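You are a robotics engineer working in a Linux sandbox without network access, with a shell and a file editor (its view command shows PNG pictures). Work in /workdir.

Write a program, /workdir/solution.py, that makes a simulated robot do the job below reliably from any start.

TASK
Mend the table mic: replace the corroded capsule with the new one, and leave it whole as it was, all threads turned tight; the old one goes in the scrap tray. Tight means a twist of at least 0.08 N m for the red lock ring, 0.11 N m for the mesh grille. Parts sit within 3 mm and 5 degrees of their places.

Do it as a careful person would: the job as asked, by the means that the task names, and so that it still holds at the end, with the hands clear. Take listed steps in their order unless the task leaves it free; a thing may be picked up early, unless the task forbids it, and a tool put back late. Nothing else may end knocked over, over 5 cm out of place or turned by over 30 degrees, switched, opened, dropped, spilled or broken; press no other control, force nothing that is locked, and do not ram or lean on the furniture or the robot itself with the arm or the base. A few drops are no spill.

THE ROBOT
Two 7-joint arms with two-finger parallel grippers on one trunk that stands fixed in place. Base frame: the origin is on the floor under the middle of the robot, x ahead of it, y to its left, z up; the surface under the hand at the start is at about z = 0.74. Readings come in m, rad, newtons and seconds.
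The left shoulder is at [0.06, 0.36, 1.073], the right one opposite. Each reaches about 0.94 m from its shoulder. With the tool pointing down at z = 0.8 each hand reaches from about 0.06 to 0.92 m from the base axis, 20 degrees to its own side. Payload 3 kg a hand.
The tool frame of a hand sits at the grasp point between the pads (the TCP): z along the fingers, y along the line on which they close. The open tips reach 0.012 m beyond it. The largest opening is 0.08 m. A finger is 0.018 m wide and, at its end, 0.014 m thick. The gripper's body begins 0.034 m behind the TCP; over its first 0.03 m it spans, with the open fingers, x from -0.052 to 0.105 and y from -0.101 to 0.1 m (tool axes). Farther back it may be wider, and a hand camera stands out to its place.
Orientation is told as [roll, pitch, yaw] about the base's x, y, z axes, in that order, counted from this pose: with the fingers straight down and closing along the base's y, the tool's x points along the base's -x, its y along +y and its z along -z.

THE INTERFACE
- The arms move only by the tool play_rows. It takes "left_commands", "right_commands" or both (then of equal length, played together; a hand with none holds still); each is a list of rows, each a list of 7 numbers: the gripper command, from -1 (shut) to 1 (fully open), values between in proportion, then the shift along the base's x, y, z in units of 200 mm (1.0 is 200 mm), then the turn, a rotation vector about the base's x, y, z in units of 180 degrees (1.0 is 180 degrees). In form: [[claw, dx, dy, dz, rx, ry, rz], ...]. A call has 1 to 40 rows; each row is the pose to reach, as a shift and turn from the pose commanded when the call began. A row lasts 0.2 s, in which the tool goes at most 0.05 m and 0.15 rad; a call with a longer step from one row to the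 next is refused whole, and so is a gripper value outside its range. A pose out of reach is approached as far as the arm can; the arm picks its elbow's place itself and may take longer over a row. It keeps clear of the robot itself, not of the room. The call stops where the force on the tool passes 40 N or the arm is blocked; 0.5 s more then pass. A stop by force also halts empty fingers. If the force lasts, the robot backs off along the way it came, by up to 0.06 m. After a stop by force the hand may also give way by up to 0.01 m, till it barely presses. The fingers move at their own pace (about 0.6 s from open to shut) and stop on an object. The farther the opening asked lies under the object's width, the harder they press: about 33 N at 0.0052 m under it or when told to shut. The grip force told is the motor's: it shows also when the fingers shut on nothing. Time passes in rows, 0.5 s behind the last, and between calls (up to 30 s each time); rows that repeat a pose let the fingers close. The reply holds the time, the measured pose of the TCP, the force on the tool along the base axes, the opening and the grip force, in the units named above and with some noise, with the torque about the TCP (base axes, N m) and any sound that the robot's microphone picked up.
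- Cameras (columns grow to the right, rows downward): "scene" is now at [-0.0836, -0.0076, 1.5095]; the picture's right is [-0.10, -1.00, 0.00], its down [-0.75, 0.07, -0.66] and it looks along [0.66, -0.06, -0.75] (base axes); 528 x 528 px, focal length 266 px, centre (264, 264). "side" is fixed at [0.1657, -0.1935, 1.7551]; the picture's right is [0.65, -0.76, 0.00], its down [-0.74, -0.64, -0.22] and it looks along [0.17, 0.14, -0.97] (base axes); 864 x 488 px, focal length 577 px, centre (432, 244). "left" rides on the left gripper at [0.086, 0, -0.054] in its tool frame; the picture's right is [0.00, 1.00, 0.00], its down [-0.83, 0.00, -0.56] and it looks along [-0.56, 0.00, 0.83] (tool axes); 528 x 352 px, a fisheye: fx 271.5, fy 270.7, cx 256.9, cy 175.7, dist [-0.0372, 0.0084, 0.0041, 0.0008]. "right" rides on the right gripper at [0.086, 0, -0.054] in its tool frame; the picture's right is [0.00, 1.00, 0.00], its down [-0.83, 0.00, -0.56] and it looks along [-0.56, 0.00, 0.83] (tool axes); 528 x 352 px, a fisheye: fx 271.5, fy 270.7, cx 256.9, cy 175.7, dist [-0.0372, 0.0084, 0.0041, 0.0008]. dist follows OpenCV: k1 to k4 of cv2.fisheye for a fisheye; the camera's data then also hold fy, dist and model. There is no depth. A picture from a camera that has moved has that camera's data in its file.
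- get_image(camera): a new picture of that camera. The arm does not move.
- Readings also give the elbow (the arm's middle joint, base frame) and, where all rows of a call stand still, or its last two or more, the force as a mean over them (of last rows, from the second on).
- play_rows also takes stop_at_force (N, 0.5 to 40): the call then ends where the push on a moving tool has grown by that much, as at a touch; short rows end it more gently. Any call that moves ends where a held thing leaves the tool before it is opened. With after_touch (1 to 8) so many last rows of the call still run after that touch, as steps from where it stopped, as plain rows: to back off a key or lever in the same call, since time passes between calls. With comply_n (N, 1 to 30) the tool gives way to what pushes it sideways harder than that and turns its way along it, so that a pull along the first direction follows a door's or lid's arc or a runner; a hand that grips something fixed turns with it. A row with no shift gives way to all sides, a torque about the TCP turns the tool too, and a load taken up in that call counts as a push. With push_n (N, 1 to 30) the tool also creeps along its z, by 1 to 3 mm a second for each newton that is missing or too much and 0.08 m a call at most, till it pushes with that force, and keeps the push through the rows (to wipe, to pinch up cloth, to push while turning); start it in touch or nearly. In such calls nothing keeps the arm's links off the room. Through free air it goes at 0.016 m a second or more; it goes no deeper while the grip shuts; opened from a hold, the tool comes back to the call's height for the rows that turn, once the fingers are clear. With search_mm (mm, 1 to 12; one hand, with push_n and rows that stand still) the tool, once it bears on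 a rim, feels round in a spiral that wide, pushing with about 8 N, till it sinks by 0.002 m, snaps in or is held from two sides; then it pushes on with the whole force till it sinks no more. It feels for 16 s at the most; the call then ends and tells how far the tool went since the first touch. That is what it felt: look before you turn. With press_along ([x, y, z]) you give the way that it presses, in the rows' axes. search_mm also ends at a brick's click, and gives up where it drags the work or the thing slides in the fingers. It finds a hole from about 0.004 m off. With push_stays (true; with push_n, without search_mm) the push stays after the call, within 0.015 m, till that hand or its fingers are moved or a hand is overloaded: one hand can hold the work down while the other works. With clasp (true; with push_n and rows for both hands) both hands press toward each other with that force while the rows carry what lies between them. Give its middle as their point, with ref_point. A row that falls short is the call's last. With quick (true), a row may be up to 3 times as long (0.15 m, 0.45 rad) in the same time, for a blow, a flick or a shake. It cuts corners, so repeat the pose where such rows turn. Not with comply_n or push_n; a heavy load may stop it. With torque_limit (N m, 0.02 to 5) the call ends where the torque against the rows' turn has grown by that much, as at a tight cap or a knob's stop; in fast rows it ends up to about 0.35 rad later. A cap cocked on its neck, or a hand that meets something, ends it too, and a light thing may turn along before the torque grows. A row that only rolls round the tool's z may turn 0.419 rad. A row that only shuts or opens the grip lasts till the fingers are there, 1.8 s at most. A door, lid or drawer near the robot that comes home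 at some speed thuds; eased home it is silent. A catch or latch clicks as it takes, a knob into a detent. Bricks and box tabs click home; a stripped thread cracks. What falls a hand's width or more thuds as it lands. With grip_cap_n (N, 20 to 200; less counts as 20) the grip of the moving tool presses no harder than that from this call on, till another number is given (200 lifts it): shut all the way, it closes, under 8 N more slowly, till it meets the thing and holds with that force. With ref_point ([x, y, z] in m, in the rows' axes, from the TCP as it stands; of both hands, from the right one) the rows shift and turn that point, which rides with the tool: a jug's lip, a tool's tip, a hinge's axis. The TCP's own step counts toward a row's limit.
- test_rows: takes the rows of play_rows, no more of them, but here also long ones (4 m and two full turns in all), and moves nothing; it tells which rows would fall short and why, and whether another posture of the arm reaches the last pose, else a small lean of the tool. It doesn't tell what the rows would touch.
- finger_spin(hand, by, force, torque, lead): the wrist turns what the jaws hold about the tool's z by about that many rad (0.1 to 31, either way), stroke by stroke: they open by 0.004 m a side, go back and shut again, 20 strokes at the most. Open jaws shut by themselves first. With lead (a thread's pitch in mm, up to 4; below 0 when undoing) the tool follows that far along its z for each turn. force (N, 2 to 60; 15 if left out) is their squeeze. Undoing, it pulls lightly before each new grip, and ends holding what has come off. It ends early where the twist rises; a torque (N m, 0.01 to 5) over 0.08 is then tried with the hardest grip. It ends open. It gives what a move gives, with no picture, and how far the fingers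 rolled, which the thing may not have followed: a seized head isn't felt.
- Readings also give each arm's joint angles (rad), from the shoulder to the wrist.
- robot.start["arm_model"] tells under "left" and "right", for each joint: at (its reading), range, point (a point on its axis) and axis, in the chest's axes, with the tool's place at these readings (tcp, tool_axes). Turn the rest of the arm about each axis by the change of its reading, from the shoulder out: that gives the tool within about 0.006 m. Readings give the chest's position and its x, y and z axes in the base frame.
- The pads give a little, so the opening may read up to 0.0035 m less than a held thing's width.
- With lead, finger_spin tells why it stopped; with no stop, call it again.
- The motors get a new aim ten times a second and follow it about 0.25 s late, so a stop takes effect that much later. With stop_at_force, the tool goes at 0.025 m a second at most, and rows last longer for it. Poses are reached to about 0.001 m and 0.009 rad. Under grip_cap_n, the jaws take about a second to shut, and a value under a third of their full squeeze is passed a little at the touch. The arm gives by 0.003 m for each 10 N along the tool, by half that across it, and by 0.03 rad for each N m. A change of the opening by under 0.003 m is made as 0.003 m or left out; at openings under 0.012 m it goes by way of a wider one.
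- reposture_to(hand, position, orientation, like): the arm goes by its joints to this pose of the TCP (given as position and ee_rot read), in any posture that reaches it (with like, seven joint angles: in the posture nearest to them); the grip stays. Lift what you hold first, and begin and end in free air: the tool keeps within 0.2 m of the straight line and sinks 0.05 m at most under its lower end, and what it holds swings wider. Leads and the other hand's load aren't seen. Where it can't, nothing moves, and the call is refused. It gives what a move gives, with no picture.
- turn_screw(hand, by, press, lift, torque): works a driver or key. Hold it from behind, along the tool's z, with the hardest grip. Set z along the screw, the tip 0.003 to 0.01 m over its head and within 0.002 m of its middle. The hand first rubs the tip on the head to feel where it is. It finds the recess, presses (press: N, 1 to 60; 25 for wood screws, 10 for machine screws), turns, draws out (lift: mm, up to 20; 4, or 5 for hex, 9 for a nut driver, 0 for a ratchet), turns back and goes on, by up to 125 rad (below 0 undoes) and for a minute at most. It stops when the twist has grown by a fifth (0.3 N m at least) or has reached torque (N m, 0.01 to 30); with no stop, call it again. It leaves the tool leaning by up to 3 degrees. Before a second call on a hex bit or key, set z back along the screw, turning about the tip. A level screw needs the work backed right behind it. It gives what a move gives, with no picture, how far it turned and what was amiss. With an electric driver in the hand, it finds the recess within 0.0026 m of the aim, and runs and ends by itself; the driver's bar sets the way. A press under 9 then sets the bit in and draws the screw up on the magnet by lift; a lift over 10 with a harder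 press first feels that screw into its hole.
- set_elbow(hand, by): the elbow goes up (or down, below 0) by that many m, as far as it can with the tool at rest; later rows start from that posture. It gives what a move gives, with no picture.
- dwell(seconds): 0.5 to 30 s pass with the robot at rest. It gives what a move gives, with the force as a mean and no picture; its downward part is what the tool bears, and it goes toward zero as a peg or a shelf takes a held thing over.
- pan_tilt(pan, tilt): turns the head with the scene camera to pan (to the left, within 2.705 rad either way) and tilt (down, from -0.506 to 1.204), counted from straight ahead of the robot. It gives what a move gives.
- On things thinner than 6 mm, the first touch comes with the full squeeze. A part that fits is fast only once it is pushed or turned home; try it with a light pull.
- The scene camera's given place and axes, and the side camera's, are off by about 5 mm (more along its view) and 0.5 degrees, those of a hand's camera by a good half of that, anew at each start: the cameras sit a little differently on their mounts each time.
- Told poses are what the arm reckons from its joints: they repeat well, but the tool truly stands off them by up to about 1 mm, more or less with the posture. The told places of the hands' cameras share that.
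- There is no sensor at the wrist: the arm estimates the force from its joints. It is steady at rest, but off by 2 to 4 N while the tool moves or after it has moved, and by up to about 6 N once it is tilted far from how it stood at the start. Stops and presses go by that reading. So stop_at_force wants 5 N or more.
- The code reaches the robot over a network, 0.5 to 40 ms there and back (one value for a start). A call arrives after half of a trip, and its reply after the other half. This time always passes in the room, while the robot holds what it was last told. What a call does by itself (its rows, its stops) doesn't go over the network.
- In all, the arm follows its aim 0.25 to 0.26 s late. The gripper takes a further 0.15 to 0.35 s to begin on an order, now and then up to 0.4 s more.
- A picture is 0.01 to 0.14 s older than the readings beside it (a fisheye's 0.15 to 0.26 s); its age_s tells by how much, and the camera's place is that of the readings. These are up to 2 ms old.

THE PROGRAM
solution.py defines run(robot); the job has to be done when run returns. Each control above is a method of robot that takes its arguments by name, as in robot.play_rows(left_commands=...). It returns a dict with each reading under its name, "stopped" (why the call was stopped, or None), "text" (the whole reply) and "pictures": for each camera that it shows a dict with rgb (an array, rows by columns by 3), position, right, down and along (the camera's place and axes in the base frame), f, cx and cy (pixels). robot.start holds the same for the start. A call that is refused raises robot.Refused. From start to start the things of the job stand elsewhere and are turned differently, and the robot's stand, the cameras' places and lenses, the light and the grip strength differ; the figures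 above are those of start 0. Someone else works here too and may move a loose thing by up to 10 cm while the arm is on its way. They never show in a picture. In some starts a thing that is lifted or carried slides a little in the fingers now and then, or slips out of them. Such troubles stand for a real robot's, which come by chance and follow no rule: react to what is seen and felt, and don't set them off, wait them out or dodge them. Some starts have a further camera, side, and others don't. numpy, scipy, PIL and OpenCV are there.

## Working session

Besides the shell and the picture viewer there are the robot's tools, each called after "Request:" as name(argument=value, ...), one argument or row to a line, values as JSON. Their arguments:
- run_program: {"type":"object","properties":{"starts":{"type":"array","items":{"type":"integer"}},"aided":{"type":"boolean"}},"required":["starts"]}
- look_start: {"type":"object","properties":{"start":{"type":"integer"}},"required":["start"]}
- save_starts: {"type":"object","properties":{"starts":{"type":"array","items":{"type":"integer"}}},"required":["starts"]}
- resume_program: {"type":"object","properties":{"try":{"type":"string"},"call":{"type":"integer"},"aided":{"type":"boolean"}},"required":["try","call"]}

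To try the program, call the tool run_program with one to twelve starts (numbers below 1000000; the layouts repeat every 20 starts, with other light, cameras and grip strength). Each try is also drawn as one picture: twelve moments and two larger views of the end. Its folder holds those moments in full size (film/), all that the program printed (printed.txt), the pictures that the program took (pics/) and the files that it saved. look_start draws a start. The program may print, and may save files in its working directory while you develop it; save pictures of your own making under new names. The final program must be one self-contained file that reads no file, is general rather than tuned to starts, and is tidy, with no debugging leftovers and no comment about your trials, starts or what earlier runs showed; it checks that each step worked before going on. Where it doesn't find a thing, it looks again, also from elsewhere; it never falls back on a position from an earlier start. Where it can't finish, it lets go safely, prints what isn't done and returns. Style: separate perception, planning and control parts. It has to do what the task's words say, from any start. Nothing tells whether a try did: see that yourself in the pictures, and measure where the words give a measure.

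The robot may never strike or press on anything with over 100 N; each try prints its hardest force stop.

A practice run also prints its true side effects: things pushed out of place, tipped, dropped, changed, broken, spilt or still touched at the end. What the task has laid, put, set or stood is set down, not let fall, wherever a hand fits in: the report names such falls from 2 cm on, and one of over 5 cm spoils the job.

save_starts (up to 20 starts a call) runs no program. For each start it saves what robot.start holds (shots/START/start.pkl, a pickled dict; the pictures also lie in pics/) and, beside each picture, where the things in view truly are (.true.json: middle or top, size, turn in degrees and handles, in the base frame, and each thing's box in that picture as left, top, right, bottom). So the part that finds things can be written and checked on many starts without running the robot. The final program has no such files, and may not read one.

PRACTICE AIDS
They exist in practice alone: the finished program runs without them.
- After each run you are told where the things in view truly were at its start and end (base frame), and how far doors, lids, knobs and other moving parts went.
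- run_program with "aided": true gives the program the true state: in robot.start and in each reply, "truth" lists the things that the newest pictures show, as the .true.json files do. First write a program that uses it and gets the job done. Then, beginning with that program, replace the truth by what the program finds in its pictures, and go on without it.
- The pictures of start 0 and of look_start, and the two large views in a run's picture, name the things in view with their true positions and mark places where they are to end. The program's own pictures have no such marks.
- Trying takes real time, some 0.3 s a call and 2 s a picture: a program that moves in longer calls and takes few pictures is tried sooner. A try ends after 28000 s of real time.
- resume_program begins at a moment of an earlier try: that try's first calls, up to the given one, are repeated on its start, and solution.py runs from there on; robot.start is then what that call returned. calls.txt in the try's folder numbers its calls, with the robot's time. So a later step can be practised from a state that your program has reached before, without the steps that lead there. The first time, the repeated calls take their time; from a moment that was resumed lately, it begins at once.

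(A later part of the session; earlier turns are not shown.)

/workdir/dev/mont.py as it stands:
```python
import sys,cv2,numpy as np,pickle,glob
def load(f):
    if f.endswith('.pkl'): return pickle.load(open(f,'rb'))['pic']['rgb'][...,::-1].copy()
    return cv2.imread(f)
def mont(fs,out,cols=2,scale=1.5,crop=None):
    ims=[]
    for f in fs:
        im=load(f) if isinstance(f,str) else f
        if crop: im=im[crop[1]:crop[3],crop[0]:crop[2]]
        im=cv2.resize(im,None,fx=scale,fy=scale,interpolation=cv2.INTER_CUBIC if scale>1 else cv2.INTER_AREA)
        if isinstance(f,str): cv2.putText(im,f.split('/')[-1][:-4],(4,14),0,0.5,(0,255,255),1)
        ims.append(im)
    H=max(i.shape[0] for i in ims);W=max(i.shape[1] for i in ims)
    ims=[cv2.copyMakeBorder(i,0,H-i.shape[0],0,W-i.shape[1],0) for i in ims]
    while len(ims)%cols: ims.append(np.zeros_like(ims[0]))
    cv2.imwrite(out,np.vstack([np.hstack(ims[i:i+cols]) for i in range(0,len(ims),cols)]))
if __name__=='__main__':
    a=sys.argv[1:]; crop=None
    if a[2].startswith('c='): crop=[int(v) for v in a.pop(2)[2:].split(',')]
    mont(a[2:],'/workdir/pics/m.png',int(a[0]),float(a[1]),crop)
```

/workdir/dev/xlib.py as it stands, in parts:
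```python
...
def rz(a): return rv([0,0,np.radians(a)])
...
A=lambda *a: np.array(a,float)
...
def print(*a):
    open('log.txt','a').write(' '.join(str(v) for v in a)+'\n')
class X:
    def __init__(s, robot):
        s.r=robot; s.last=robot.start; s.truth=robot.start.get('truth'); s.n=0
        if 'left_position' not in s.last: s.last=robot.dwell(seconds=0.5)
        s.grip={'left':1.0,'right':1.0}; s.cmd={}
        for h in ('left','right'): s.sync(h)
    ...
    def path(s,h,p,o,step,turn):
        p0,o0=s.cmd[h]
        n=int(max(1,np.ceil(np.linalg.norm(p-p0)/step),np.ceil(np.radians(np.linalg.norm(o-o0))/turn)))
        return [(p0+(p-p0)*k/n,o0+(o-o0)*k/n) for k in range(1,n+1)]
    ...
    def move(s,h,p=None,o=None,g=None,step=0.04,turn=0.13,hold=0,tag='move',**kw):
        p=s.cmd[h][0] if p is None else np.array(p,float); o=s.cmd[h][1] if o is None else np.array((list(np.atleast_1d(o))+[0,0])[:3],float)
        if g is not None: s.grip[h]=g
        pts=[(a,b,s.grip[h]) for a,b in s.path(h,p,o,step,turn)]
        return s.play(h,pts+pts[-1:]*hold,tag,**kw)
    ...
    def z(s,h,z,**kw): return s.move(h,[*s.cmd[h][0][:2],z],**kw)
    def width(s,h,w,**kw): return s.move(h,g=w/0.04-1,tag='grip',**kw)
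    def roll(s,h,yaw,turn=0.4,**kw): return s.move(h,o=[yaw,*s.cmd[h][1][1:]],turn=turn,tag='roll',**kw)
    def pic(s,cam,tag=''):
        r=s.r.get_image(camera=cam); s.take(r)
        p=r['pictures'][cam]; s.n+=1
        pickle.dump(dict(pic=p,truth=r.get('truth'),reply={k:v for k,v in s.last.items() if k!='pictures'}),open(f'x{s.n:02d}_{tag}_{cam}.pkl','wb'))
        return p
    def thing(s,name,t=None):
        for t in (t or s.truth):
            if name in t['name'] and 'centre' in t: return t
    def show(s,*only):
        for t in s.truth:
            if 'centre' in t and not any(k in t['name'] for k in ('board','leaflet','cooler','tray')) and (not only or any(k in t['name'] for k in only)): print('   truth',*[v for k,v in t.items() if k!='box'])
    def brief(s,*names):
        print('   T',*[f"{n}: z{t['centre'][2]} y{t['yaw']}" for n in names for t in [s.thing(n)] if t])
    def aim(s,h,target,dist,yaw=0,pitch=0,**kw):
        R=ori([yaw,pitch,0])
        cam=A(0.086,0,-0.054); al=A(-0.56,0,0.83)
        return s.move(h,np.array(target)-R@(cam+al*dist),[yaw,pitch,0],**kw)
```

Request:
resume_program(
  try="010_start2",
  call=209,
  aided=true,
)

```text
start 2: the program ran to its end; ended at 381 s after 61 calls; force stops 0; side effects: mic ring is still touched; picture: runs/011_start2/film.png
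truly, at the start (base frame, m): new capsule middle [0.414, -0.297, 0.76], turned 146.0 degrees; mesh grille middle [0.32, -0.145, 0.868], turned -90.0 degrees; scrap tray top [0.475, 0.185, 0.753], turned -90.0 degrees; blue project board middle [0.38, -0.025, 0.75], turned -90.0 degrees; scrap tray middle [0.475, 0.185, 0.76], turned -90.0 degrees; table mic middle [0.32, -0.145, 0.8], turned -90.0 degrees; microphone leaflet middle [0.675, -0.025, 0.873], turned -90.0 degrees
truly, at the end (base frame, m): yellow foam liner middle [0.38, -0.042, 0.764], turned -88.0 degrees; new capsule middle [0.415, -0.295, 0.76], turned 95.0 degrees; red lock ring middle [0.321, -0.145, 0.853], turned -42.0 degrees; mesh grille middle [0.46, -0.084, 0.783], turned 22.0 degrees; corroded capsule middle [0.321, -0.145, 0.862], turned -114.0 degrees; scrap tray top [0.475, 0.185, 0.753], turned -90.0 degrees; table mic middle [0.321, -0.145, 0.801], turned -116.0 degrees; blue project board middle [0.38, -0.025, 0.75], turned -90.0 degrees; scrap tray middle [0.475, 0.185, 0.76], turned -90.0 degrees; microphone leaflet middle [0.675, -0.025, 0.873], turned -90.0 degrees
```

```bash
cd /workdir/runs/011_start2; cat log.txt | grep -v '^roll.*w 0.04' | grep -v '^grip' | sed -E 's/roll [0-9.]+ r \[[0-9.]+, [-0-9.]+, //; s/F \[[-0-9.]+, [-0-9.]+, /Fz /; s/T \[[-0-9.]+, [-0-9.]+, /Tz /' | paste - - | cut -c1-220
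```

```text
0.859] [149.9  -0.2   0.3] Fz -0.4] Tz -0.11] w 0.0315 36.0 	   T ring: z0.854 y96.0 table: z0.8 y-89.0 corr: z0.862 y-88.0
0.859] [129.9  -0.1   0.3] Fz -1.51] Tz -0.05] w 0.0315 36.0 	   T ring: z0.854 y76.0 table: z0.801 y-89.0 corr: z0.862 y-88.0
0.8589] [110.1  -0.1   0.3] Fz -0.46] Tz 0.03] w 0.0315 36.2 	   T ring: z0.854 y56.0 table: z0.801 y-89.0 corr: z0.862 y-88.0
0.859] [89.9  0.   0.4] Fz 0.9] Tz 0.0] w 0.0315 35.8 	   T ring: z0.854 y36.0 table: z0.801 y-88.0 corr: z0.862 y-88.0
0.8588] [69.9 -0.1  0.4] Fz -0.32] Tz 0.06] w 0.0315 35.8 	   T ring: z0.854 y16.0 table: z0.801 y-87.0 corr: z0.862 y-87.0
0.8587] [49.9 -0.2  0.4] Fz -0.74] Tz 0.07] w 0.0315 36.4 	   T ring: z0.854 y-4.0 table: z0.801 y-87.0 corr: z0.862 y-86.0
0.8587] [30.1 -0.1  0.5] Fz -0.25] Tz 0.05] w 0.0315 36.1 	   T ring: z0.854 y-24.0 table: z0.801 y-87.0 corr: z0.862 y-86.0
0.8588] [ 9.9 -0.1  0.6] Fz -1.22] Tz -0.11] w 0.0315 35.9 	   T ring: z0.854 y-44.0 table: z0.8 y-87.0 corr: z0.862 y-86.0
0.8585] [-10.2  -0.2   0.4] Fz -1.13] Tz -0.03] w 0.0315 36.2 	   T ring: z0.854 y-64.0 table: z0.8 y-86.0 corr: z0.862 y-85.0
0.8587] [149.8  -0.3   0.3] Fz -1.43] Tz 0.0] w 0.0315 35.9 	   T ring: z0.854 y-84.0 table: z0.801 y-86.0 corr: z0.862 y-84.0
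0.8589] [129.9  -0.4   0.3] Fz -1.53] Tz 0.06] w 0.0315 35.9 	   T ring: z0.854 y-104.0 table: z0.801 y-86.0 corr: z0.862 y-84.0
0.8589] [109.9  -0.5   0.3] Fz -1.52] Tz -0.07] w 0.0315 35.9 	   T ring: z0.854 y-124.0 table: z0.801 y-86.0 corr: z0.862 y-84.0
0.8588] [89.9 -0.3  0.6] Fz -1.22] Tz 0.04] w 0.0315 36.8 	   T ring: z0.853 y-144.0 table: z0.801 y-87.0 corr: z0.862 y-85.0
0.8591] [69.7 -0.3  0.5] Fz -1.89] Tz 0.01] w 0.0315 36.3 	   T ring: z0.854 y-164.0 table: z0.801 y-87.0 corr: z0.862 y-85.0
0.859] [49.8 -0.2  0.5] Fz -1.22] Tz -0.1] w 0.0315 35.8 	   T ring: z0.854 y176.0 table: z0.801 y-88.0 corr: z0.862 y-86.0
0.859] [29.8 -0.4  0.5] Fz -0.65] Tz -0.1] w 0.0315 35.8 	   T ring: z0.854 y156.0 table: z0.801 y-88.0 corr: z0.862 y-86.0
0.8589] [10.2 -0.4  0.5] Fz -1.82] Tz -0.12] w 0.0315 35.6 	   T ring: z0.854 y137.0 table: z0.801 y-89.0 corr: z0.862 y-87.0
0.859] [-10.1  -0.5   0.4] Fz -1.05] Tz 0.1] w 0.0315 36.3 	   T ring: z0.854 y117.0 table: z0.801 y-89.0 corr: z0.862 y-88.0
0.8581] [149.8  -0.4   0. ] Fz -1.39] Tz -0.05] w 0.0315 35.6 	   T ring: z0.853 y97.0 table: z0.801 y-90.0 corr: z0.862 y-88.0
0.8581] [130.1  -0.3   0. ] Fz -1.19] Tz -0.01] w 0.0315 35.9 	   T ring: z0.853 y78.0 table: z0.801 y-90.0 corr: z0.862 y-88.0
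0.858] [110.1  -0.2   0. ] Fz -1.98] Tz 0.12] w 0.0315 36.1 	   T ring: z0.853 y58.0 table: z0.801 y-90.0 corr: z0.862 y-89.0
0.858] [90.1 -0.2  0.1] Fz -1.64] Tz 0.06] w 0.0315 36.2 	   T ring: z0.853 y38.0 table: z0.801 y-91.0 corr: z0.862 y-89.0
0.858] [69.9 -0.3  0.2] Fz -2.64] Tz -0.02] w 0.0315 35.6 	   T ring: z0.853 y18.0 table: z0.801 y-91.0 corr: z0.862 y-89.0
0.858] [50.2 -0.3  0.4] Fz -5.97] Tz 0.0] w 0.0315 35.9 	   T ring: z0.853 y-2.0 table: z0.801 y-97.0 corr: z0.862 y-96.0
0.8577] [30.2 -0.3  0.1] Fz -6.42] Tz -0.06] w 0.0315 36.4 	   T ring: z0.853 y-21.0 table: z0.801 y-100.0 corr: z0.862 y-99.0
0.8576] [10.1 -0.3  0.2] Fz -6.64] Tz -0.08] w 0.0315 35.9 	   T ring: z0.853 y-42.0 table: z0.801 y-116.0 corr: z0.862 y-114.0
```

```bash
cd /workdir/dev; head -5 ../runs/005_start2/calls.txt
cat > e10.py <<'EOF'
def run(robot):
    x=X(robot); R='right'
    x.roll(R,120); x.width(R,0,hold=2)
    z0=0.883
    for dz in (0,0.003,0.006):
        print('dz',dz)
        x.z(R,z0-dz,hold=3,step=0.001)
        for k in range(12):
            y=x.cmd[R][1][0]-(1 if k<6 else 2)
            x.roll(R,y,turn=0.02,hold=3); print('   cmd',round(y,1))
            x.pic('left','s'); x.brief('grille','table')
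        x.width(R,0.056); x.z(R,z0,hold=2); x.pic('left','s');print('released');print(''); x.brief('grille','table'); x.width(R,0,hold=2)
EOF
cat xlib.py e10.py > ../solution.py
cat > tq.sh <<'EOF'
cat $1/log.txt | grep -v '^grip' | sed -E 's/(roll|move) [0-9.]+ r \[[0-9.]+, [-0-9.]+, //; s/F \[[-0-9.]+, [-0-9.]+, /Fz /; s/T \[[-0-9.]+, [-0-9.]+, /Tz /' | awk '/^   /{printf "%s",$0; next}{printf "\n%s",$0}' | cut -c1-220
EOF
```

```text
1 1.8 s play_rows
2 4.4 s play_rows
3 7.7 s play_rows
4 9.0 s play_rows
5 10.7 s play_rows
```

Request:
resume_program(
  try="005_start2",
  call=4,
  aided=true,
)

```text
start 2: the program ran to its end; ended at 83 s after 89 calls; force stops 0; side effects: mic grille is still touched; picture: runs/012_start2/film.png
truly, at the start (base frame, m): new capsule middle [0.414, -0.297, 0.76], turned 146.0 degrees; mesh grille middle [0.32, -0.145, 0.868], turned -90.0 degrees; scrap tray top [0.475, 0.185, 0.753], turned -90.0 degrees; blue project board middle [0.38, -0.025, 0.75], turned -90.0 degrees; scrap tray middle [0.475, 0.185, 0.76], turned -90.0 degrees; table mic middle [0.32, -0.145, 0.8], turned -90.0 degrees; microphone leaflet middle [0.675, -0.025, 0.873], turned -90.0 degrees
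truly, at the end (base frame, m): new capsule middle [0.415, -0.295, 0.76], turned 95.0 degrees; mesh grille middle [0.319, -0.149, 0.868], turned -112.0 degrees; scrap tray top [0.475, 0.185, 0.753], turned -90.0 degrees; table mic middle [0.32, -0.149, 0.801], turned -112.0 degrees; blue project board middle [0.38, -0.025, 0.75], turned -90.0 degrees; scrap tray middle [0.475, 0.185, 0.76], turned -90.0 degrees; microphone leaflet middle [0.675, -0.025, 0.873], turned -90.0 degrees
```

```bash
cd /workdir/runs; bash ../dev/tq.sh 012_start2
```

```text
0.8837] [120.4   0.    0.1] Fz 0.1] Tz -0.06] w 0.08 0.1 
dz 0
0.8836] [120.    0.    0.1] Fz -1.69] Tz -0.05] w 0.0435 35.6 
0.8836] [119.8   0.    0.1] Fz -1.65] Tz 0.45] w 0.0435 35.0    cmd 119.0   T grille: z0.868 y-90.0 table: z0.8 y-90.0
0.8836] [119.   -0.1   0.1] Fz -0.81] Tz 0.46] w 0.0435 35.4    cmd 118.0   T grille: z0.868 y-91.0 table: z0.8 y-91.0
0.8836] [117.7   0.    0.1] Fz -1.07] Tz 0.39] w 0.0435 35.4    cmd 117.0   T grille: z0.868 y-92.0 table: z0.8 y-91.0
0.8836] [116.7   0.    0. ] Fz -0.01] Tz 0.24] w 0.0435 36.1    cmd 116.0   T grille: z0.868 y-93.0 table: z0.8 y-92.0
0.8836] [116.1   0.    0. ] Fz -1.31] Tz 0.44] w 0.0435 35.1    cmd 115.0   T grille: z0.868 y-93.0 table: z0.8 y-93.0
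0.8836] [114.8   0.    0. ] Fz -1.35] Tz 0.37] w 0.0435 35.6    cmd 114.0   T grille: z0.868 y-94.0 table: z0.8 y-94.0
0.8836] [112.9   0.    0. ] Fz -1.7] Tz 0.39] w 0.0435 35.5    cmd 112.0   T grille: z0.868 y-96.0 table: z0.8 y-95.0
0.8836] [111.1   0.    0. ] Fz -1.63] Tz 0.47] w 0.0435 35.3    cmd 110.0   T grille: z0.868 y-97.0 table: z0.8 y-97.0
0.8835] [108.9   0.    0. ] Fz 0.05] Tz 0.41] w 0.0435 35.4    cmd 108.0   T grille: z0.868 y-98.0 table: z0.8 y-98.0
0.8835] [106.3   0.   -0.1] Fz -0.53] Tz 0.17] w 0.0435 34.7    cmd 106.0   T grille: z0.868 y-100.0 table: z0.8 y-100.0
0.8835] [104.8   0.   -0.1] Fz -1.78] Tz 0.45] w 0.0435 35.0    cmd 104.0   T grille: z0.868 y-101.0 table: z0.8 y-101.0
0.8834] [102.1   0.   -0.1] Fz 0.03] Tz 0.21] w 0.0432 34.3    cmd 102.0   T grille: z0.868 y-102.0 table: z0.8 y-102.0
0.8828] [102.1   0.   -0.1] Fz -1.32] Tz 0.08] w 0.0563 0.0 
released
   T grille: z0.868 y-102.0 table: z0.8 y-102.0
dz 0.003
0.8834] [102.   0.   0.] Fz 6.25] Tz 0.1] w 0.0432 36.1 
0.8833] [101.5   0.   -0.1] Fz 6.27] Tz 0.41] w 0.0432 35.9    cmd 101.0   T grille: z0.868 y-102.0 table: z0.8 y-102.0
0.8833] [100.6   0.   -0.2] Fz 5.43] Tz 0.49] w 0.043 35.7    cmd 100.0   T grille: z0.868 y-102.0 table: z0.8 y-102.0
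0.8832] [99.8  0.1 -0.3] Fz 5.54] Tz 0.47] w 0.043 35.5    cmd 99.0   T grille: z0.868 y-102.0 table: z0.8 y-102.0
0.8832] [98.6  0.  -0.2] Fz 6.2] Tz 0.48] w 0.043 34.6    cmd 98.0   T grille: z0.868 y-102.0 table: z0.8 y-102.0
0.883] [97.6  0.  -0.2] Fz 5.29] Tz 0.3] w 0.0428 34.4    cmd 97.0   T grille: z0.868 y-102.0 table: z0.8 y-102.0
0.8829] [96.4 -0.1  0. ] Fz 5.85] Tz 0.3] w 0.0425 33.6    cmd 96.0   T grille: z0.868 y-102.0 table: z0.8 y-102.0
0.8828] [94.4  0.  -0.2] Fz 4.64] Tz 0.28] w 0.0423 33.1    cmd 94.0   T grille: z0.868 y-102.0 table: z0.8 y-102.0
0.8827] [93.  -0.1 -0.1] Fz 4.3] Tz 0.48] w 0.0423 32.5    cmd 92.0   T grille: z0.868 y-102.0 table: z0.8 y-102.0
0.8825] [91.3 -0.1 -0.2] Fz 5.75] Tz 0.75] w 0.0423 32.6    cmd 90.0   T grille: z0.868 y-104.0 table: z0.8 y-103.0
0.8825] [89.4 -0.1 -0.3] Fz 2.79] Tz 0.81] w 0.0423 32.5    cmd 88.0   T grille: z0.868 y-105.0 table: z0.8 y-105.0
0.8825] [87.3 -0.1 -0.3] Fz 1.83] Tz 0.69] w 0.0423 31.9    cmd 86.0   T grille: z0.868 y-106.0 table: z0.8 y-106.0
0.8825] [85.3 -0.1 -0.3] Fz 4.51] Tz 0.68] w 0.0423 32.4    cmd 84.0   T grille: z0.868 y-108.0 table: z0.8 y-108.0
0.8834] [84.  -0.1  0.1] Fz -2.11] Tz 0.01] w 0.0563 0.0 
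released
   T grille: z0.868 y-108.0 table: z0.8 y-108.0
dz 0.006
0.8834] [84.1 -0.2  0. ] Fz 17.22] Tz 0.18] w 0.0425 36.4 
0.8834] [83.9 -0.2  0. ] Fz 17.35] Tz 0.52] w 0.0425 35.8    cmd 83.0   T grille: z0.868 y-108.0 table: z0.8 y-108.0
0.8833] [83.3 -0.3 -0.3] Fz 15.72] Tz 0.83] w 0.0425 35.7    cmd 82.0   T grille: z0.868 y-108.0 table: z0.8 y-108.0
0.8832] [82.4  0.  -0.4] Fz 15.11] Tz 0.83] w 0.0425 35.8    cmd 81.0   T grille: z0.868 y-109.0 table: z0.8 y-109.0
0.8831] [81.8 -0.1 -0.2] Fz 14.13] Tz 0.89] w 0.0428 35.9    cmd 80.0   T grille: z0.868 y-109.0 table: z0.8 y-109.0
0.8829] [80.6 -0.2 -0.2] Fz 13.84] Tz 0.84] w 0.043 36.2    cmd 79.0   T grille: z0.868 y-109.0 table: z0.8 y-109.0
0.8827] [79.5 -0.2 -0.1] Fz 12.68] Tz 0.86] w 0.043 35.7    cmd 78.0   T grille: z0.868 y-109.0 table: z0.8 y-109.0
0.8824] [77.4 -0.3 -0.3] Fz 13.62] Tz 0.88] w 0.0432 35.9    cmd 76.0   T grille: z0.868 y-109.0 table: z0.8 y-109.0
0.8822] [75.5  0.2 -0.2] Fz 10.45] Tz 0.86] w 0.0432 36.2    cmd 74.0   T grille: z0.868 y-109.0 table: z0.8 y-109.0
0.8821] [73.6  0.2 -0.5] Fz 11.03] Tz 0.87] w 0.0435 35.5    cmd 72.0   T grille: z0.868 y-110.0 table: z0.8 y-109.0
0.8821] [71.1  0.  -0.4] Fz 11.09] Tz 0.65] w 0.0435 35.8    cmd 70.0   T grille: z0.868 y-110.0 table: z0.8 y-110.0
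0.882] [69.   0.2 -0.4] Fz 9.36] Tz 0.64] w 0.0435 36.3    cmd 68.0   T grille: z0.868 y-110.0 table: z0.8 y-110.0
0.8822] [66.5  0.  -0.3] Fz 9.18] Tz 0.42] w 0.0435 36.2    cmd 66.0   T grille: z0.868 y-112.0 table: z0.801 y-112.0
0.8831] [66.   0.  -0.3] Fz -0.16] Tz 0.11] w 0.0565 0.1 
released
   T grille: z0.868 y-112.0 table: z0.8 y-112.0
```

```bash
cd /workdir/dev; 
cat > e11.py <<'EOF'
def run(robot):
    x=X(robot); R='right'; x.grip[R]=-1
    m=A(0.32,-0.145,0)
    x.z(R,0.95)
    x.move('left',A(0.35,0.35,1.05),[0,0,0])
    x.move(R,A(0.43,-0.19,0.95),90); x.z(R,0.80); x.z(R,0.77,step=0.002,stop_at_force=5); x.width(R,0.08); x.z(R,0.93)
    for yaw in (0,90,180):
        x.move(R,A(m[0],m[1],0.88),yaw,hold=2); x.pic(R,'mic')
    for yaw,pit in ((180,-30),(90,-30),(90,30),(135,-45)):
        x.z(R,0.98); x.move(R,o=[yaw,pit,0]); x.aim(R,A(m[0],m[1],0.84),0.16,yaw,pit,hold=2); x.pic(R,'mic')
    x.z(R,0.98)
    for name,z,yaws in (('grille',0.80,(0,150)),('foam',0.77,(225,180)),('ring',0.76,(225,200)),('new caps',0.76,(0,70,140))):
        c=A(*x.thing(name)['centre'])
        for yaw in yaws:
            x.z(R,0.95); x.move(R,A(c[0],c[1],0.95),yaw); x.z(R,{'grille':0.845,'foam':0.86,'ring':0.82,'new caps':0.80}[name],hold=2); x.pic(R,name[:4])
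    x.z(R,0.95); x.move(R,A(0.47,-0.275,0.95),30); x.z(R,0.81,hold=2); x.pic(R,'nest')
    x.z(R,0.95); x.move(R,A(0.45,-0.1,1.1),0,hold=2); x.pic(R,'survey')
    x.move(R,A(0.45,-0.1,1.05),[0,30,0],hold=2); x.pic(R,'survey')
    x.show()
EOF
cat xlib.py e11.py > ../solution.py
```

```text
(no output)
```

Request:
resume_program(
  try="007_start2",
  call=145,
  aided=true,
)

```text
start 2: the program ran to its end; ended at 317 s after 75 calls; force stops 0; side effects: none; picture: runs/013_start2/film.png
truly, at the start (base frame, m): new capsule middle [0.414, -0.297, 0.76], turned 146.0 degrees; mesh grille middle [0.32, -0.145, 0.868], turned -90.0 degrees; scrap tray top [0.475, 0.185, 0.753], turned -90.0 degrees; blue project board middle [0.38, -0.025, 0.75], turned -90.0 degrees; scrap tray middle [0.475, 0.185, 0.76], turned -90.0 degrees; table mic middle [0.32, -0.145, 0.8], turned -90.0 degrees; microphone leaflet middle [0.675, -0.025, 0.873], turned -90.0 degrees
truly, at the end (base frame, m): yellow foam liner middle [0.38, -0.042, 0.764], turned -88.0 degrees; new capsule middle [0.415, -0.295, 0.76], turned 95.0 degrees; red lock ring middle [0.299, -0.027, 0.756], turned 35.0 degrees; mesh grille middle [0.459, -0.085, 0.783], turned 22.0 degrees; corroded capsule middle [0.429, -0.19, 0.767], turned 2.0 degrees; scrap tray top [0.475, 0.185, 0.753], turned -90.0 degrees; scrap tray middle [0.475, 0.185, 0.76], turned -90.0 degrees; blue project board middle [0.38, -0.025, 0.75], turned -90.0 degrees; table mic middle [0.32, -0.145, 0.8], turned -89.0 degrees; microphone leaflet middle [0.675, -0.025, 0.873], turned -90.0 degrees
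truly, parts that move: cooler swing button slides from 0 (shut) to 1 (open) mm: -0 at the start, -0 to -0 on the way, -0 at the end
```

```bash
cd /workdir/runs/013_start2; grep -E "stop|reach|heard|truth" log.txt | cut -c1-250; python3 /workdir/dev/mont.py 4 0.95 x*.pkl
```

```text
move 205.2 l [0.323, 0.1669, 0.9119] [-82.1 -41.3  -0.2] F [1.5, -0.6, -0.5] T [-0.04, -0.05, -0.19] w 0.08 0.0 ['left hand out of reach, approached as far as the arm can: row 2 (row 2: joint 4 at its end (1 is at the should']
move 213.1 r [0.4298, -0.19, 0.7761] [90.2  0.2 -0.1] F [-0.4, 1.6, -0.1] T [-0.19, 0.06, 0.18] w 0.0163 35.9 ['stopped in row 15 (right hand): the force on the tool changed by as much as was asked; the commanded pose now ']
   truth yellow foam liner [0.38, -0.042, 0.764] [0.033, 0.033, 0.03] -88.0 0 [0.749, 0.779]
   truth new capsule [0.415, -0.295, 0.76] [0.023, 0.023, 0.036] 95.0 98 [0.744, 0.775]
   truth red lock ring [0.299, -0.027, 0.756] [0.032, 0.032, 0.014] 35.0 0 [0.749, 0.762]
   truth mesh grille [0.459, -0.085, 0.783] [0.044, 0.044, 0.068] 22.0 0 [0.749, 0.817]
   truth corroded capsule [0.429, -0.19, 0.767] [0.023, 0.023, 0.036] 2.0 0 [0.749, 0.784]
   truth table mic [0.32, -0.145, 0.8] [0.11, 0.11, 0.103] -89.0 0 [0.749, 0.852]
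```

View /workdir/pics/m.png

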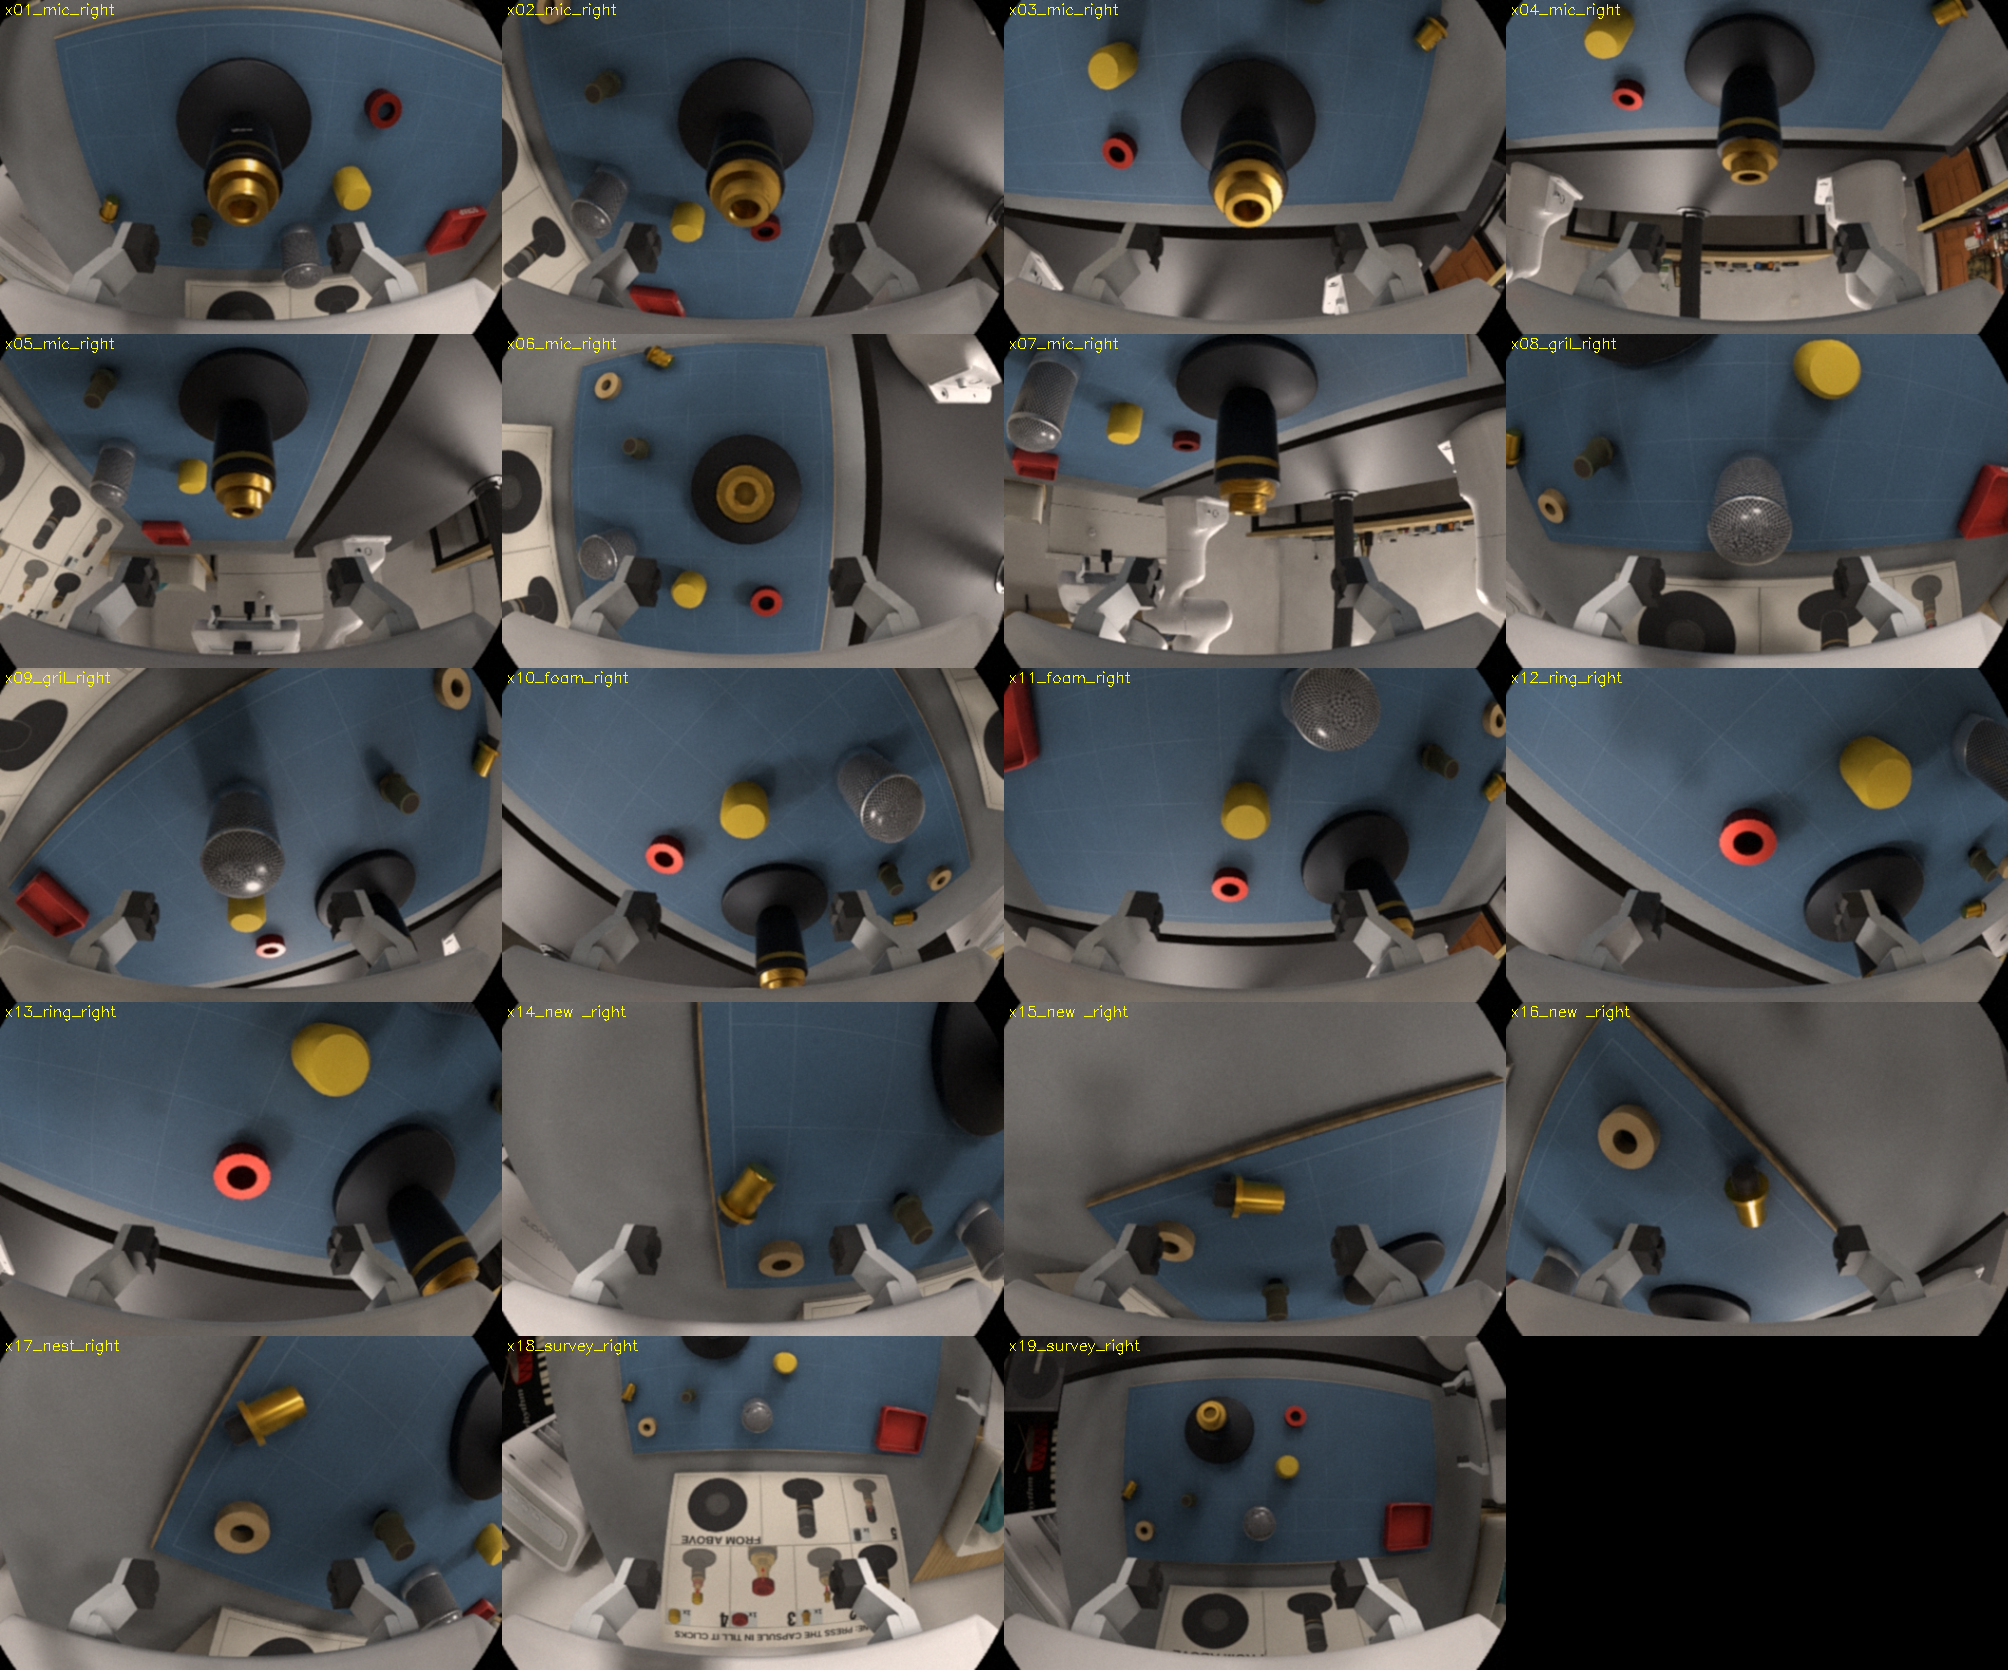

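```bash
cd /workdir/runs/013_start2; python3 - <<'EOF'
import sys; sys.path.insert(0,'/workdir/dev')
from mont import *
def c(f,cx,cy,r=60):
    im=load(glob.glob(f)[0])[max(cy-r,0):cy+r,cx-r:cx+r]
    im=(255*(im/255.)**0.7).astype(np.uint8)
    return cv2.resize(im,(480,480),interpolation=cv2.INTER_CUBIC)
mont([c('x07*',256,145),c('x03*',256,190),c('x15*',258,203,48),c('x17*',283,85,48),c('x13*',255,185,40),c('x10*',255,150,40),c('x09*',255,180,70),c('../005_start2/x10*',260,275,55)],'/workdir/pics/m.png',4,1)
EOF
```

```text
(no output)
```

View /workdir/pics/m.png

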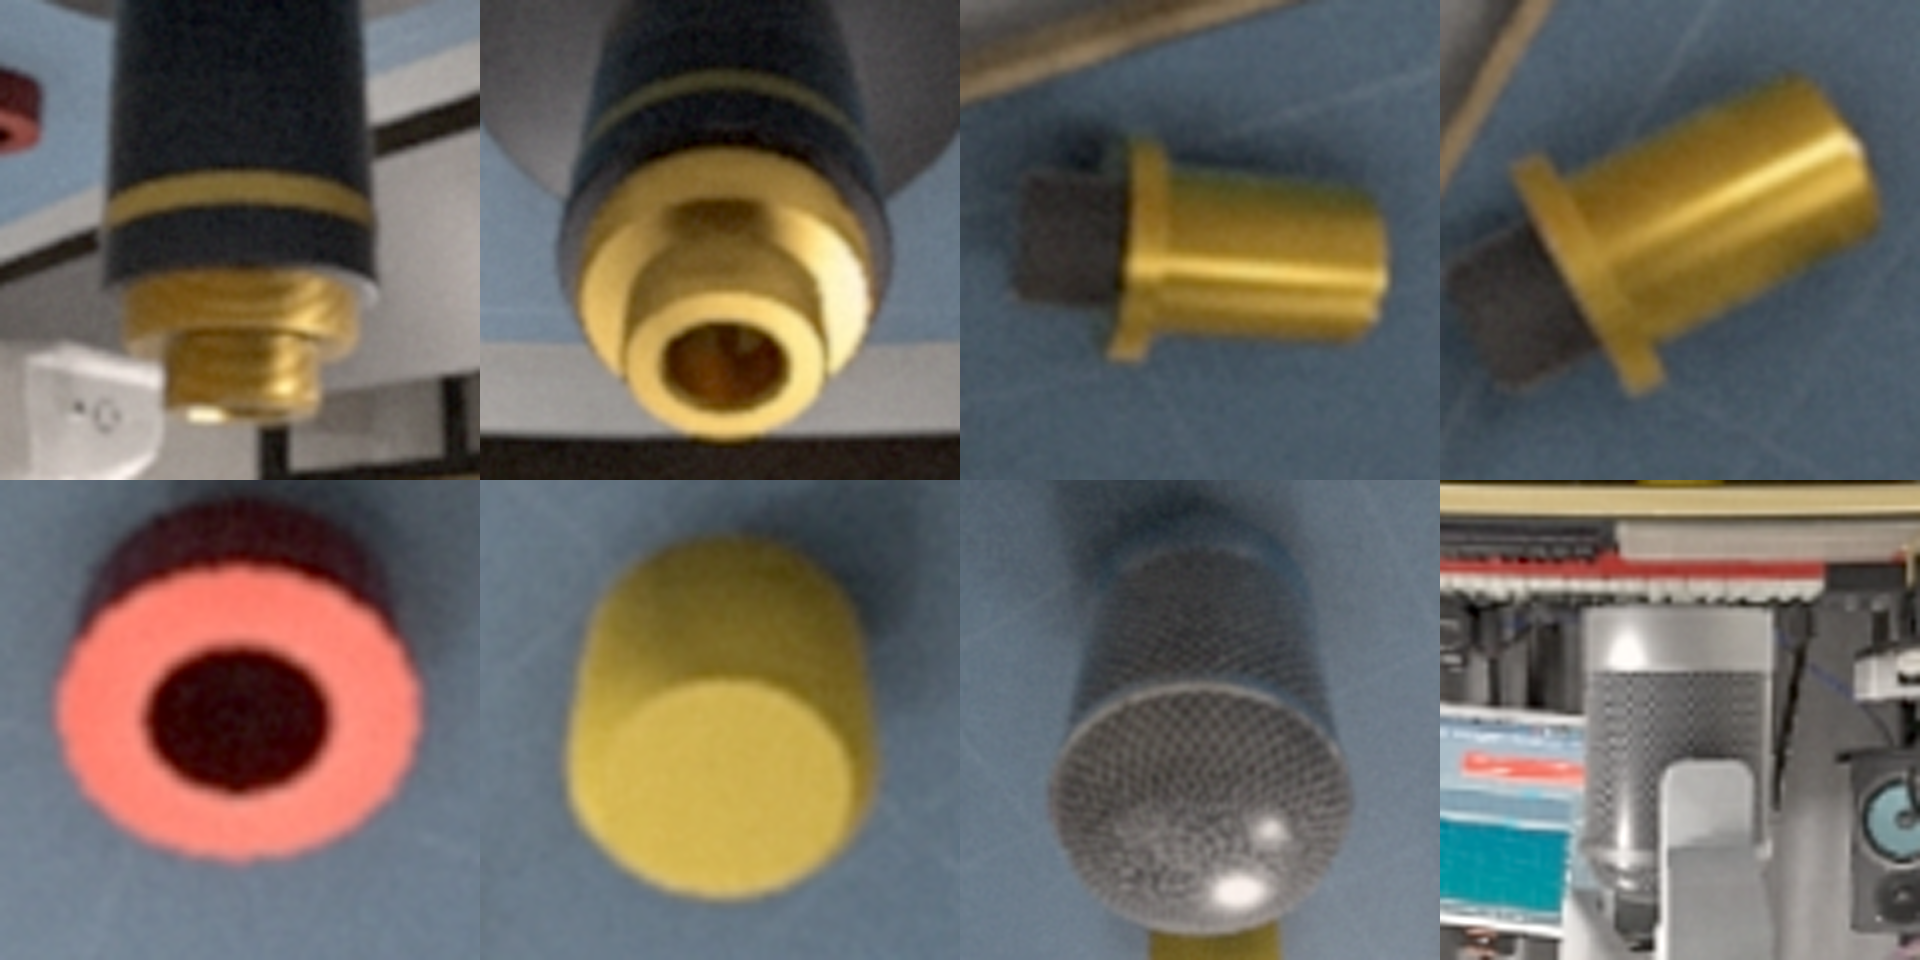

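```bash
cd /workdir/dev; cat > fit0.py <<'EOF'
import sys,glob,pickle,numpy as np,cv2
from scipy.spatial.transform import Rotation as Rot
from mont import mont
np.set_printoptions(suppress=True,precision=2,linewidth=200)
unit=lambda v:v/np.linalg.norm(v,axis=-1,keepdims=True)
class View:
    def __init__(s,p):
        s.p=p; s.img=cv2.GaussianBlur(p['rgb'].astype(np.float32),(0,0),0.7)
        s.eye0=np.array(p['position']); s.ax0=Rot.from_matrix(np.array([p['right'],p['down'],p['along']]).T).as_matrix()
    def cam(s,e): return s.eye0+s.ax0@e[:3], s.ax0@Rot.from_rotvec(e[3:]).as_matrix()
    def proj(s,P,e):
        eye,ax=s.cam(e); c=(P-eye)@ax; r=np.hypot(c[:,0],c[:,1])+1e-12; t=np.arctan2(r,c[:,2]); k=s.p['dist']
        td=t*(1+k[0]*t**2+k[1]*t**4+k[2]*t**6+k[3]*t**8)
        return np.stack([s.p['cx']+s.p['f']*td*c[:,0]/r,s.p['cy']+s.p['fy']*td*c[:,1]/r],1)
def place(prof,S,o,a,eye):
    i=S[:,0].astype(int); j=np.minimum(i+1,len(prof)-1); rz=prof[i]+(prof[j]-prof[i])*S[:,1:2]
    e1=unit((eye-o)-a*((eye-o)@a)); e2=np.cross(a,e1)
    return o+rz[:,1:]*a+rz[:,:1]*(np.cos(S[:,2:3])*e1+np.sin(S[:,2:3])*e2)
def inside(prof,o,a,P):
    d=P-o; z=d@a; r=np.linalg.norm(d-z[...,None]*a,axis=-1)
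    poly=np.vstack([[0,prof[0,1]],prof,[0,prof[-1,1]]]); res=np.zeros(z.shape,bool)
    for (r0,z0),(r1,z1) in zip(poly,np.roll(poly,-1,0)):
        if z0!=z1: res^=((z0>z)!=(z1>z))&(r<r0+(z-z0)*(r1-r0)/(z1-z0))
    return res
def samples(prof,circles,o,a,eye):
    d=eye-o; ez=d@a; er=np.linalg.norm(d-ez*a); S=[];T=[]
    for i in circles:
        n=int(max(24,prof[i,0]*2*np.pi/0.002))
        for ph in np.arange(n)*2*np.pi/n: S.append((i,0,ph)); T.append((i,0,ph+0.01))
    for i in range(len(prof)-1):
        dr,dz=prof[i+1]-prof[i]
        if dz<0.001: continue
        c=(prof[i,0]+(ez-prof[i,1])*dr/dz)/er
        if abs(c)<1:
            n=int(max(1,dz/0.002))
            for t in (np.arange(n)+.5)/n:
                for sg in (1,-1): S.append((i,t,sg*np.arccos(c))); T.append((i,t+0.01,sg*np.arccos(c)))
    S=np.array(S);T=np.array(T); P=place(prof,S,o,a,eye)
    ray=P[:,None]+unit(eye-P)[:,None]*np.arange(0.0012,0.11,0.001)[None,:,None]
    ok=~inside(prof,o,a,ray).any(1)
    return S[ok],T[ok]
def edges(v,uv,n,reach):
    s=np.arange(-reach-1,reach+1.01,0.25); t=np.stack([-n[:,1],n[:,0]],1); pr=0
    for k in (-1.5,0,1.5):
        q=(uv[:,None]+n[:,None]*s[None,:,None]+k*t[:,None]).astype(np.float32)
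        pr=pr+cv2.remap(v.img,q[...,0],q[...,1],cv2.INTER_CUBIC,borderMode=cv2.BORDER_REPLICATE)/3
    g=np.linalg.norm(pr[:,4:]-pr[:,:-4],axis=2); s=s[2:-2]
    pk=(g[:,1:-1]>=g[:,2:])&(g[:,1:-1]>=g[:,:-2]); sc=np.where(pk,g[:,1:-1]*np.exp(-0.5*(s[1:-1]/reach)**2),0)
    i=sc.argmax(1)+1; r=np.arange(len(i)); a,b,c=g[r,i-1],g[r,i],g[r,i+1]
    off=s[i]+0.25*0.5*(a-c)/np.minimum(a-2*b+c,-1e-6)
    w=np.clip(b/12,0,1)*(sc.max(1)>3)*(uv[:,0]>4)*(uv[:,0]<524)*(uv[:,1]>4)*(uv[:,1]<310)
    return np.where(w>0,off,0),w
def fit(model,x0,sig,reaches=(8,8,5,5,3,3,2,2,2)):
    x=x0.copy()
    for reach in reaches:
        obs=[]
        for v,e,prof,circ,o,a in model(x):
            eye=v.cam(e)[0]; S,T=samples(prof,circ,o,a,eye)
            uv=v.proj(place(prof,S,o,a,eye),e); t=unit(v.proj(place(prof,T,o,a,eye),e)-uv); n=np.stack([t[:,1],-t[:,0]],1)
            off,w=edges(v,uv,n,reach); obs.append((S,uv+n*off[:,None],n,w))
        def res(x): return np.concatenate([((v.proj(place(prof,S,o,a,v.cam(e)[0]),e)-q)*n).sum(1) for (v,e,prof,circ,o,a),(S,q,n,w) in zip(model(x),obs)])
        r=res(x); J=np.stack([(res(x+np.eye(len(x))[k]*1e-5)-r)/1e-5 for k in range(len(x))],1); w0=np.concatenate([o[3] for o in obs]); dx=np.zeros(len(x))
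        for it in range(6):
            w=w0/(1+((r+J@dx)/(0.2*reach))**2)**2
            dx=-np.linalg.solve(J.T@(J*w[:,None])+np.diag(1/sig**2),J.T@(w*r)+(x-x0)/sig**2)
        x=x+dx
    print('n',len(r),'med res',np.median(np.abs(r[w0>0])))
    return x,obs
def draw(model,x,obs,size=400):
    out=[]
    for (v,e,prof,circ,o,a),(S,q,n,w) in zip(model(x),obs):
        uv=v.proj(place(prof,S,o,a,v.cam(e)[0]),e); c=(uv.max(0)+uv.min(0))/2; R=(uv.max(0)-uv.min(0)).max()/2+8; k=size/2/R
        M=np.array([[k,0,size/2-k*c[0]],[0,k,size/2-k*c[1]]]); im=cv2.warpAffine((255*(v.p['rgb'][...,::-1]/255.)**0.7).astype(np.uint8),M,(size,size),flags=cv2.INTER_CUBIC)
        for p,t,ww in zip(uv,q,w):
            cv2.circle(im,tuple(np.round((p-c)*k+size/2).astype(int)),1,(0,255,0) if ww>0 and np.linalg.norm(p-t)<0.7 else (0,0,255),-1)
        out.append(im)
    return out
def V(f): return View(pickle.load(open(glob.glob('/workdir/runs/'+f+'*.pkl')[0],'rb'))['pic'])
Z=np.array([0,0,1.])
if __name__=='__main__':
    vs=[V(f'013_start2/x0{i}') for i in range(1,8)]
    def prof(d): return np.array([[.055,0],[.055,d[0]],[d[1],d[2]],[d[3],d[4]],[d[5],d[6]],[d[7],d[8]],[d[9],d[8]],[d[9],d[10]],[d[11],d[10]],[d[11],d[12]],[d[13],d[12]],[d[13],d[12]-0.01]])
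    d0=np.array([6,19.5,12,21.3,73,21.5,77,21.8,85,18,93,11.5,103,7.3])/1000
    def model(x): return [(v,x[:6],prof(x[9:]),[0,1,3,4,6,7,9,10],x[6:9],Z) for v in vs]
    x0=np.r_[np.zeros(6),0.32,-0.1455,0.749,d0]; sig=np.r_[[.003]*3,[.006]*3,.002,.002,.0003,[.002]*14]
    x,obs=fit(model,x0,sig); print(x[:9]*1000); print(prof(x[9:]).T*1000); np.save('cam2.npy',x[:6])
    mont(draw(model,x,obs,480),'/workdir/pics/m.png',4,1)
EOF
python3 fit0.py
```

```text
n 3309 med res 0.3224416039884067
[   0.38    3.58   -8.68   -0.31    1.35   -0.27  319.24 -145.72  748.92]
[[ 55.    55.    20.6   22.01  22.14  20.76  17.48  17.48  11.11  11.11   7.63   7.63]
 [  0.     7.24  11.98  75.78  75.94  92.87  92.87  92.9   92.9  106.93 106.93  96.93]]
```

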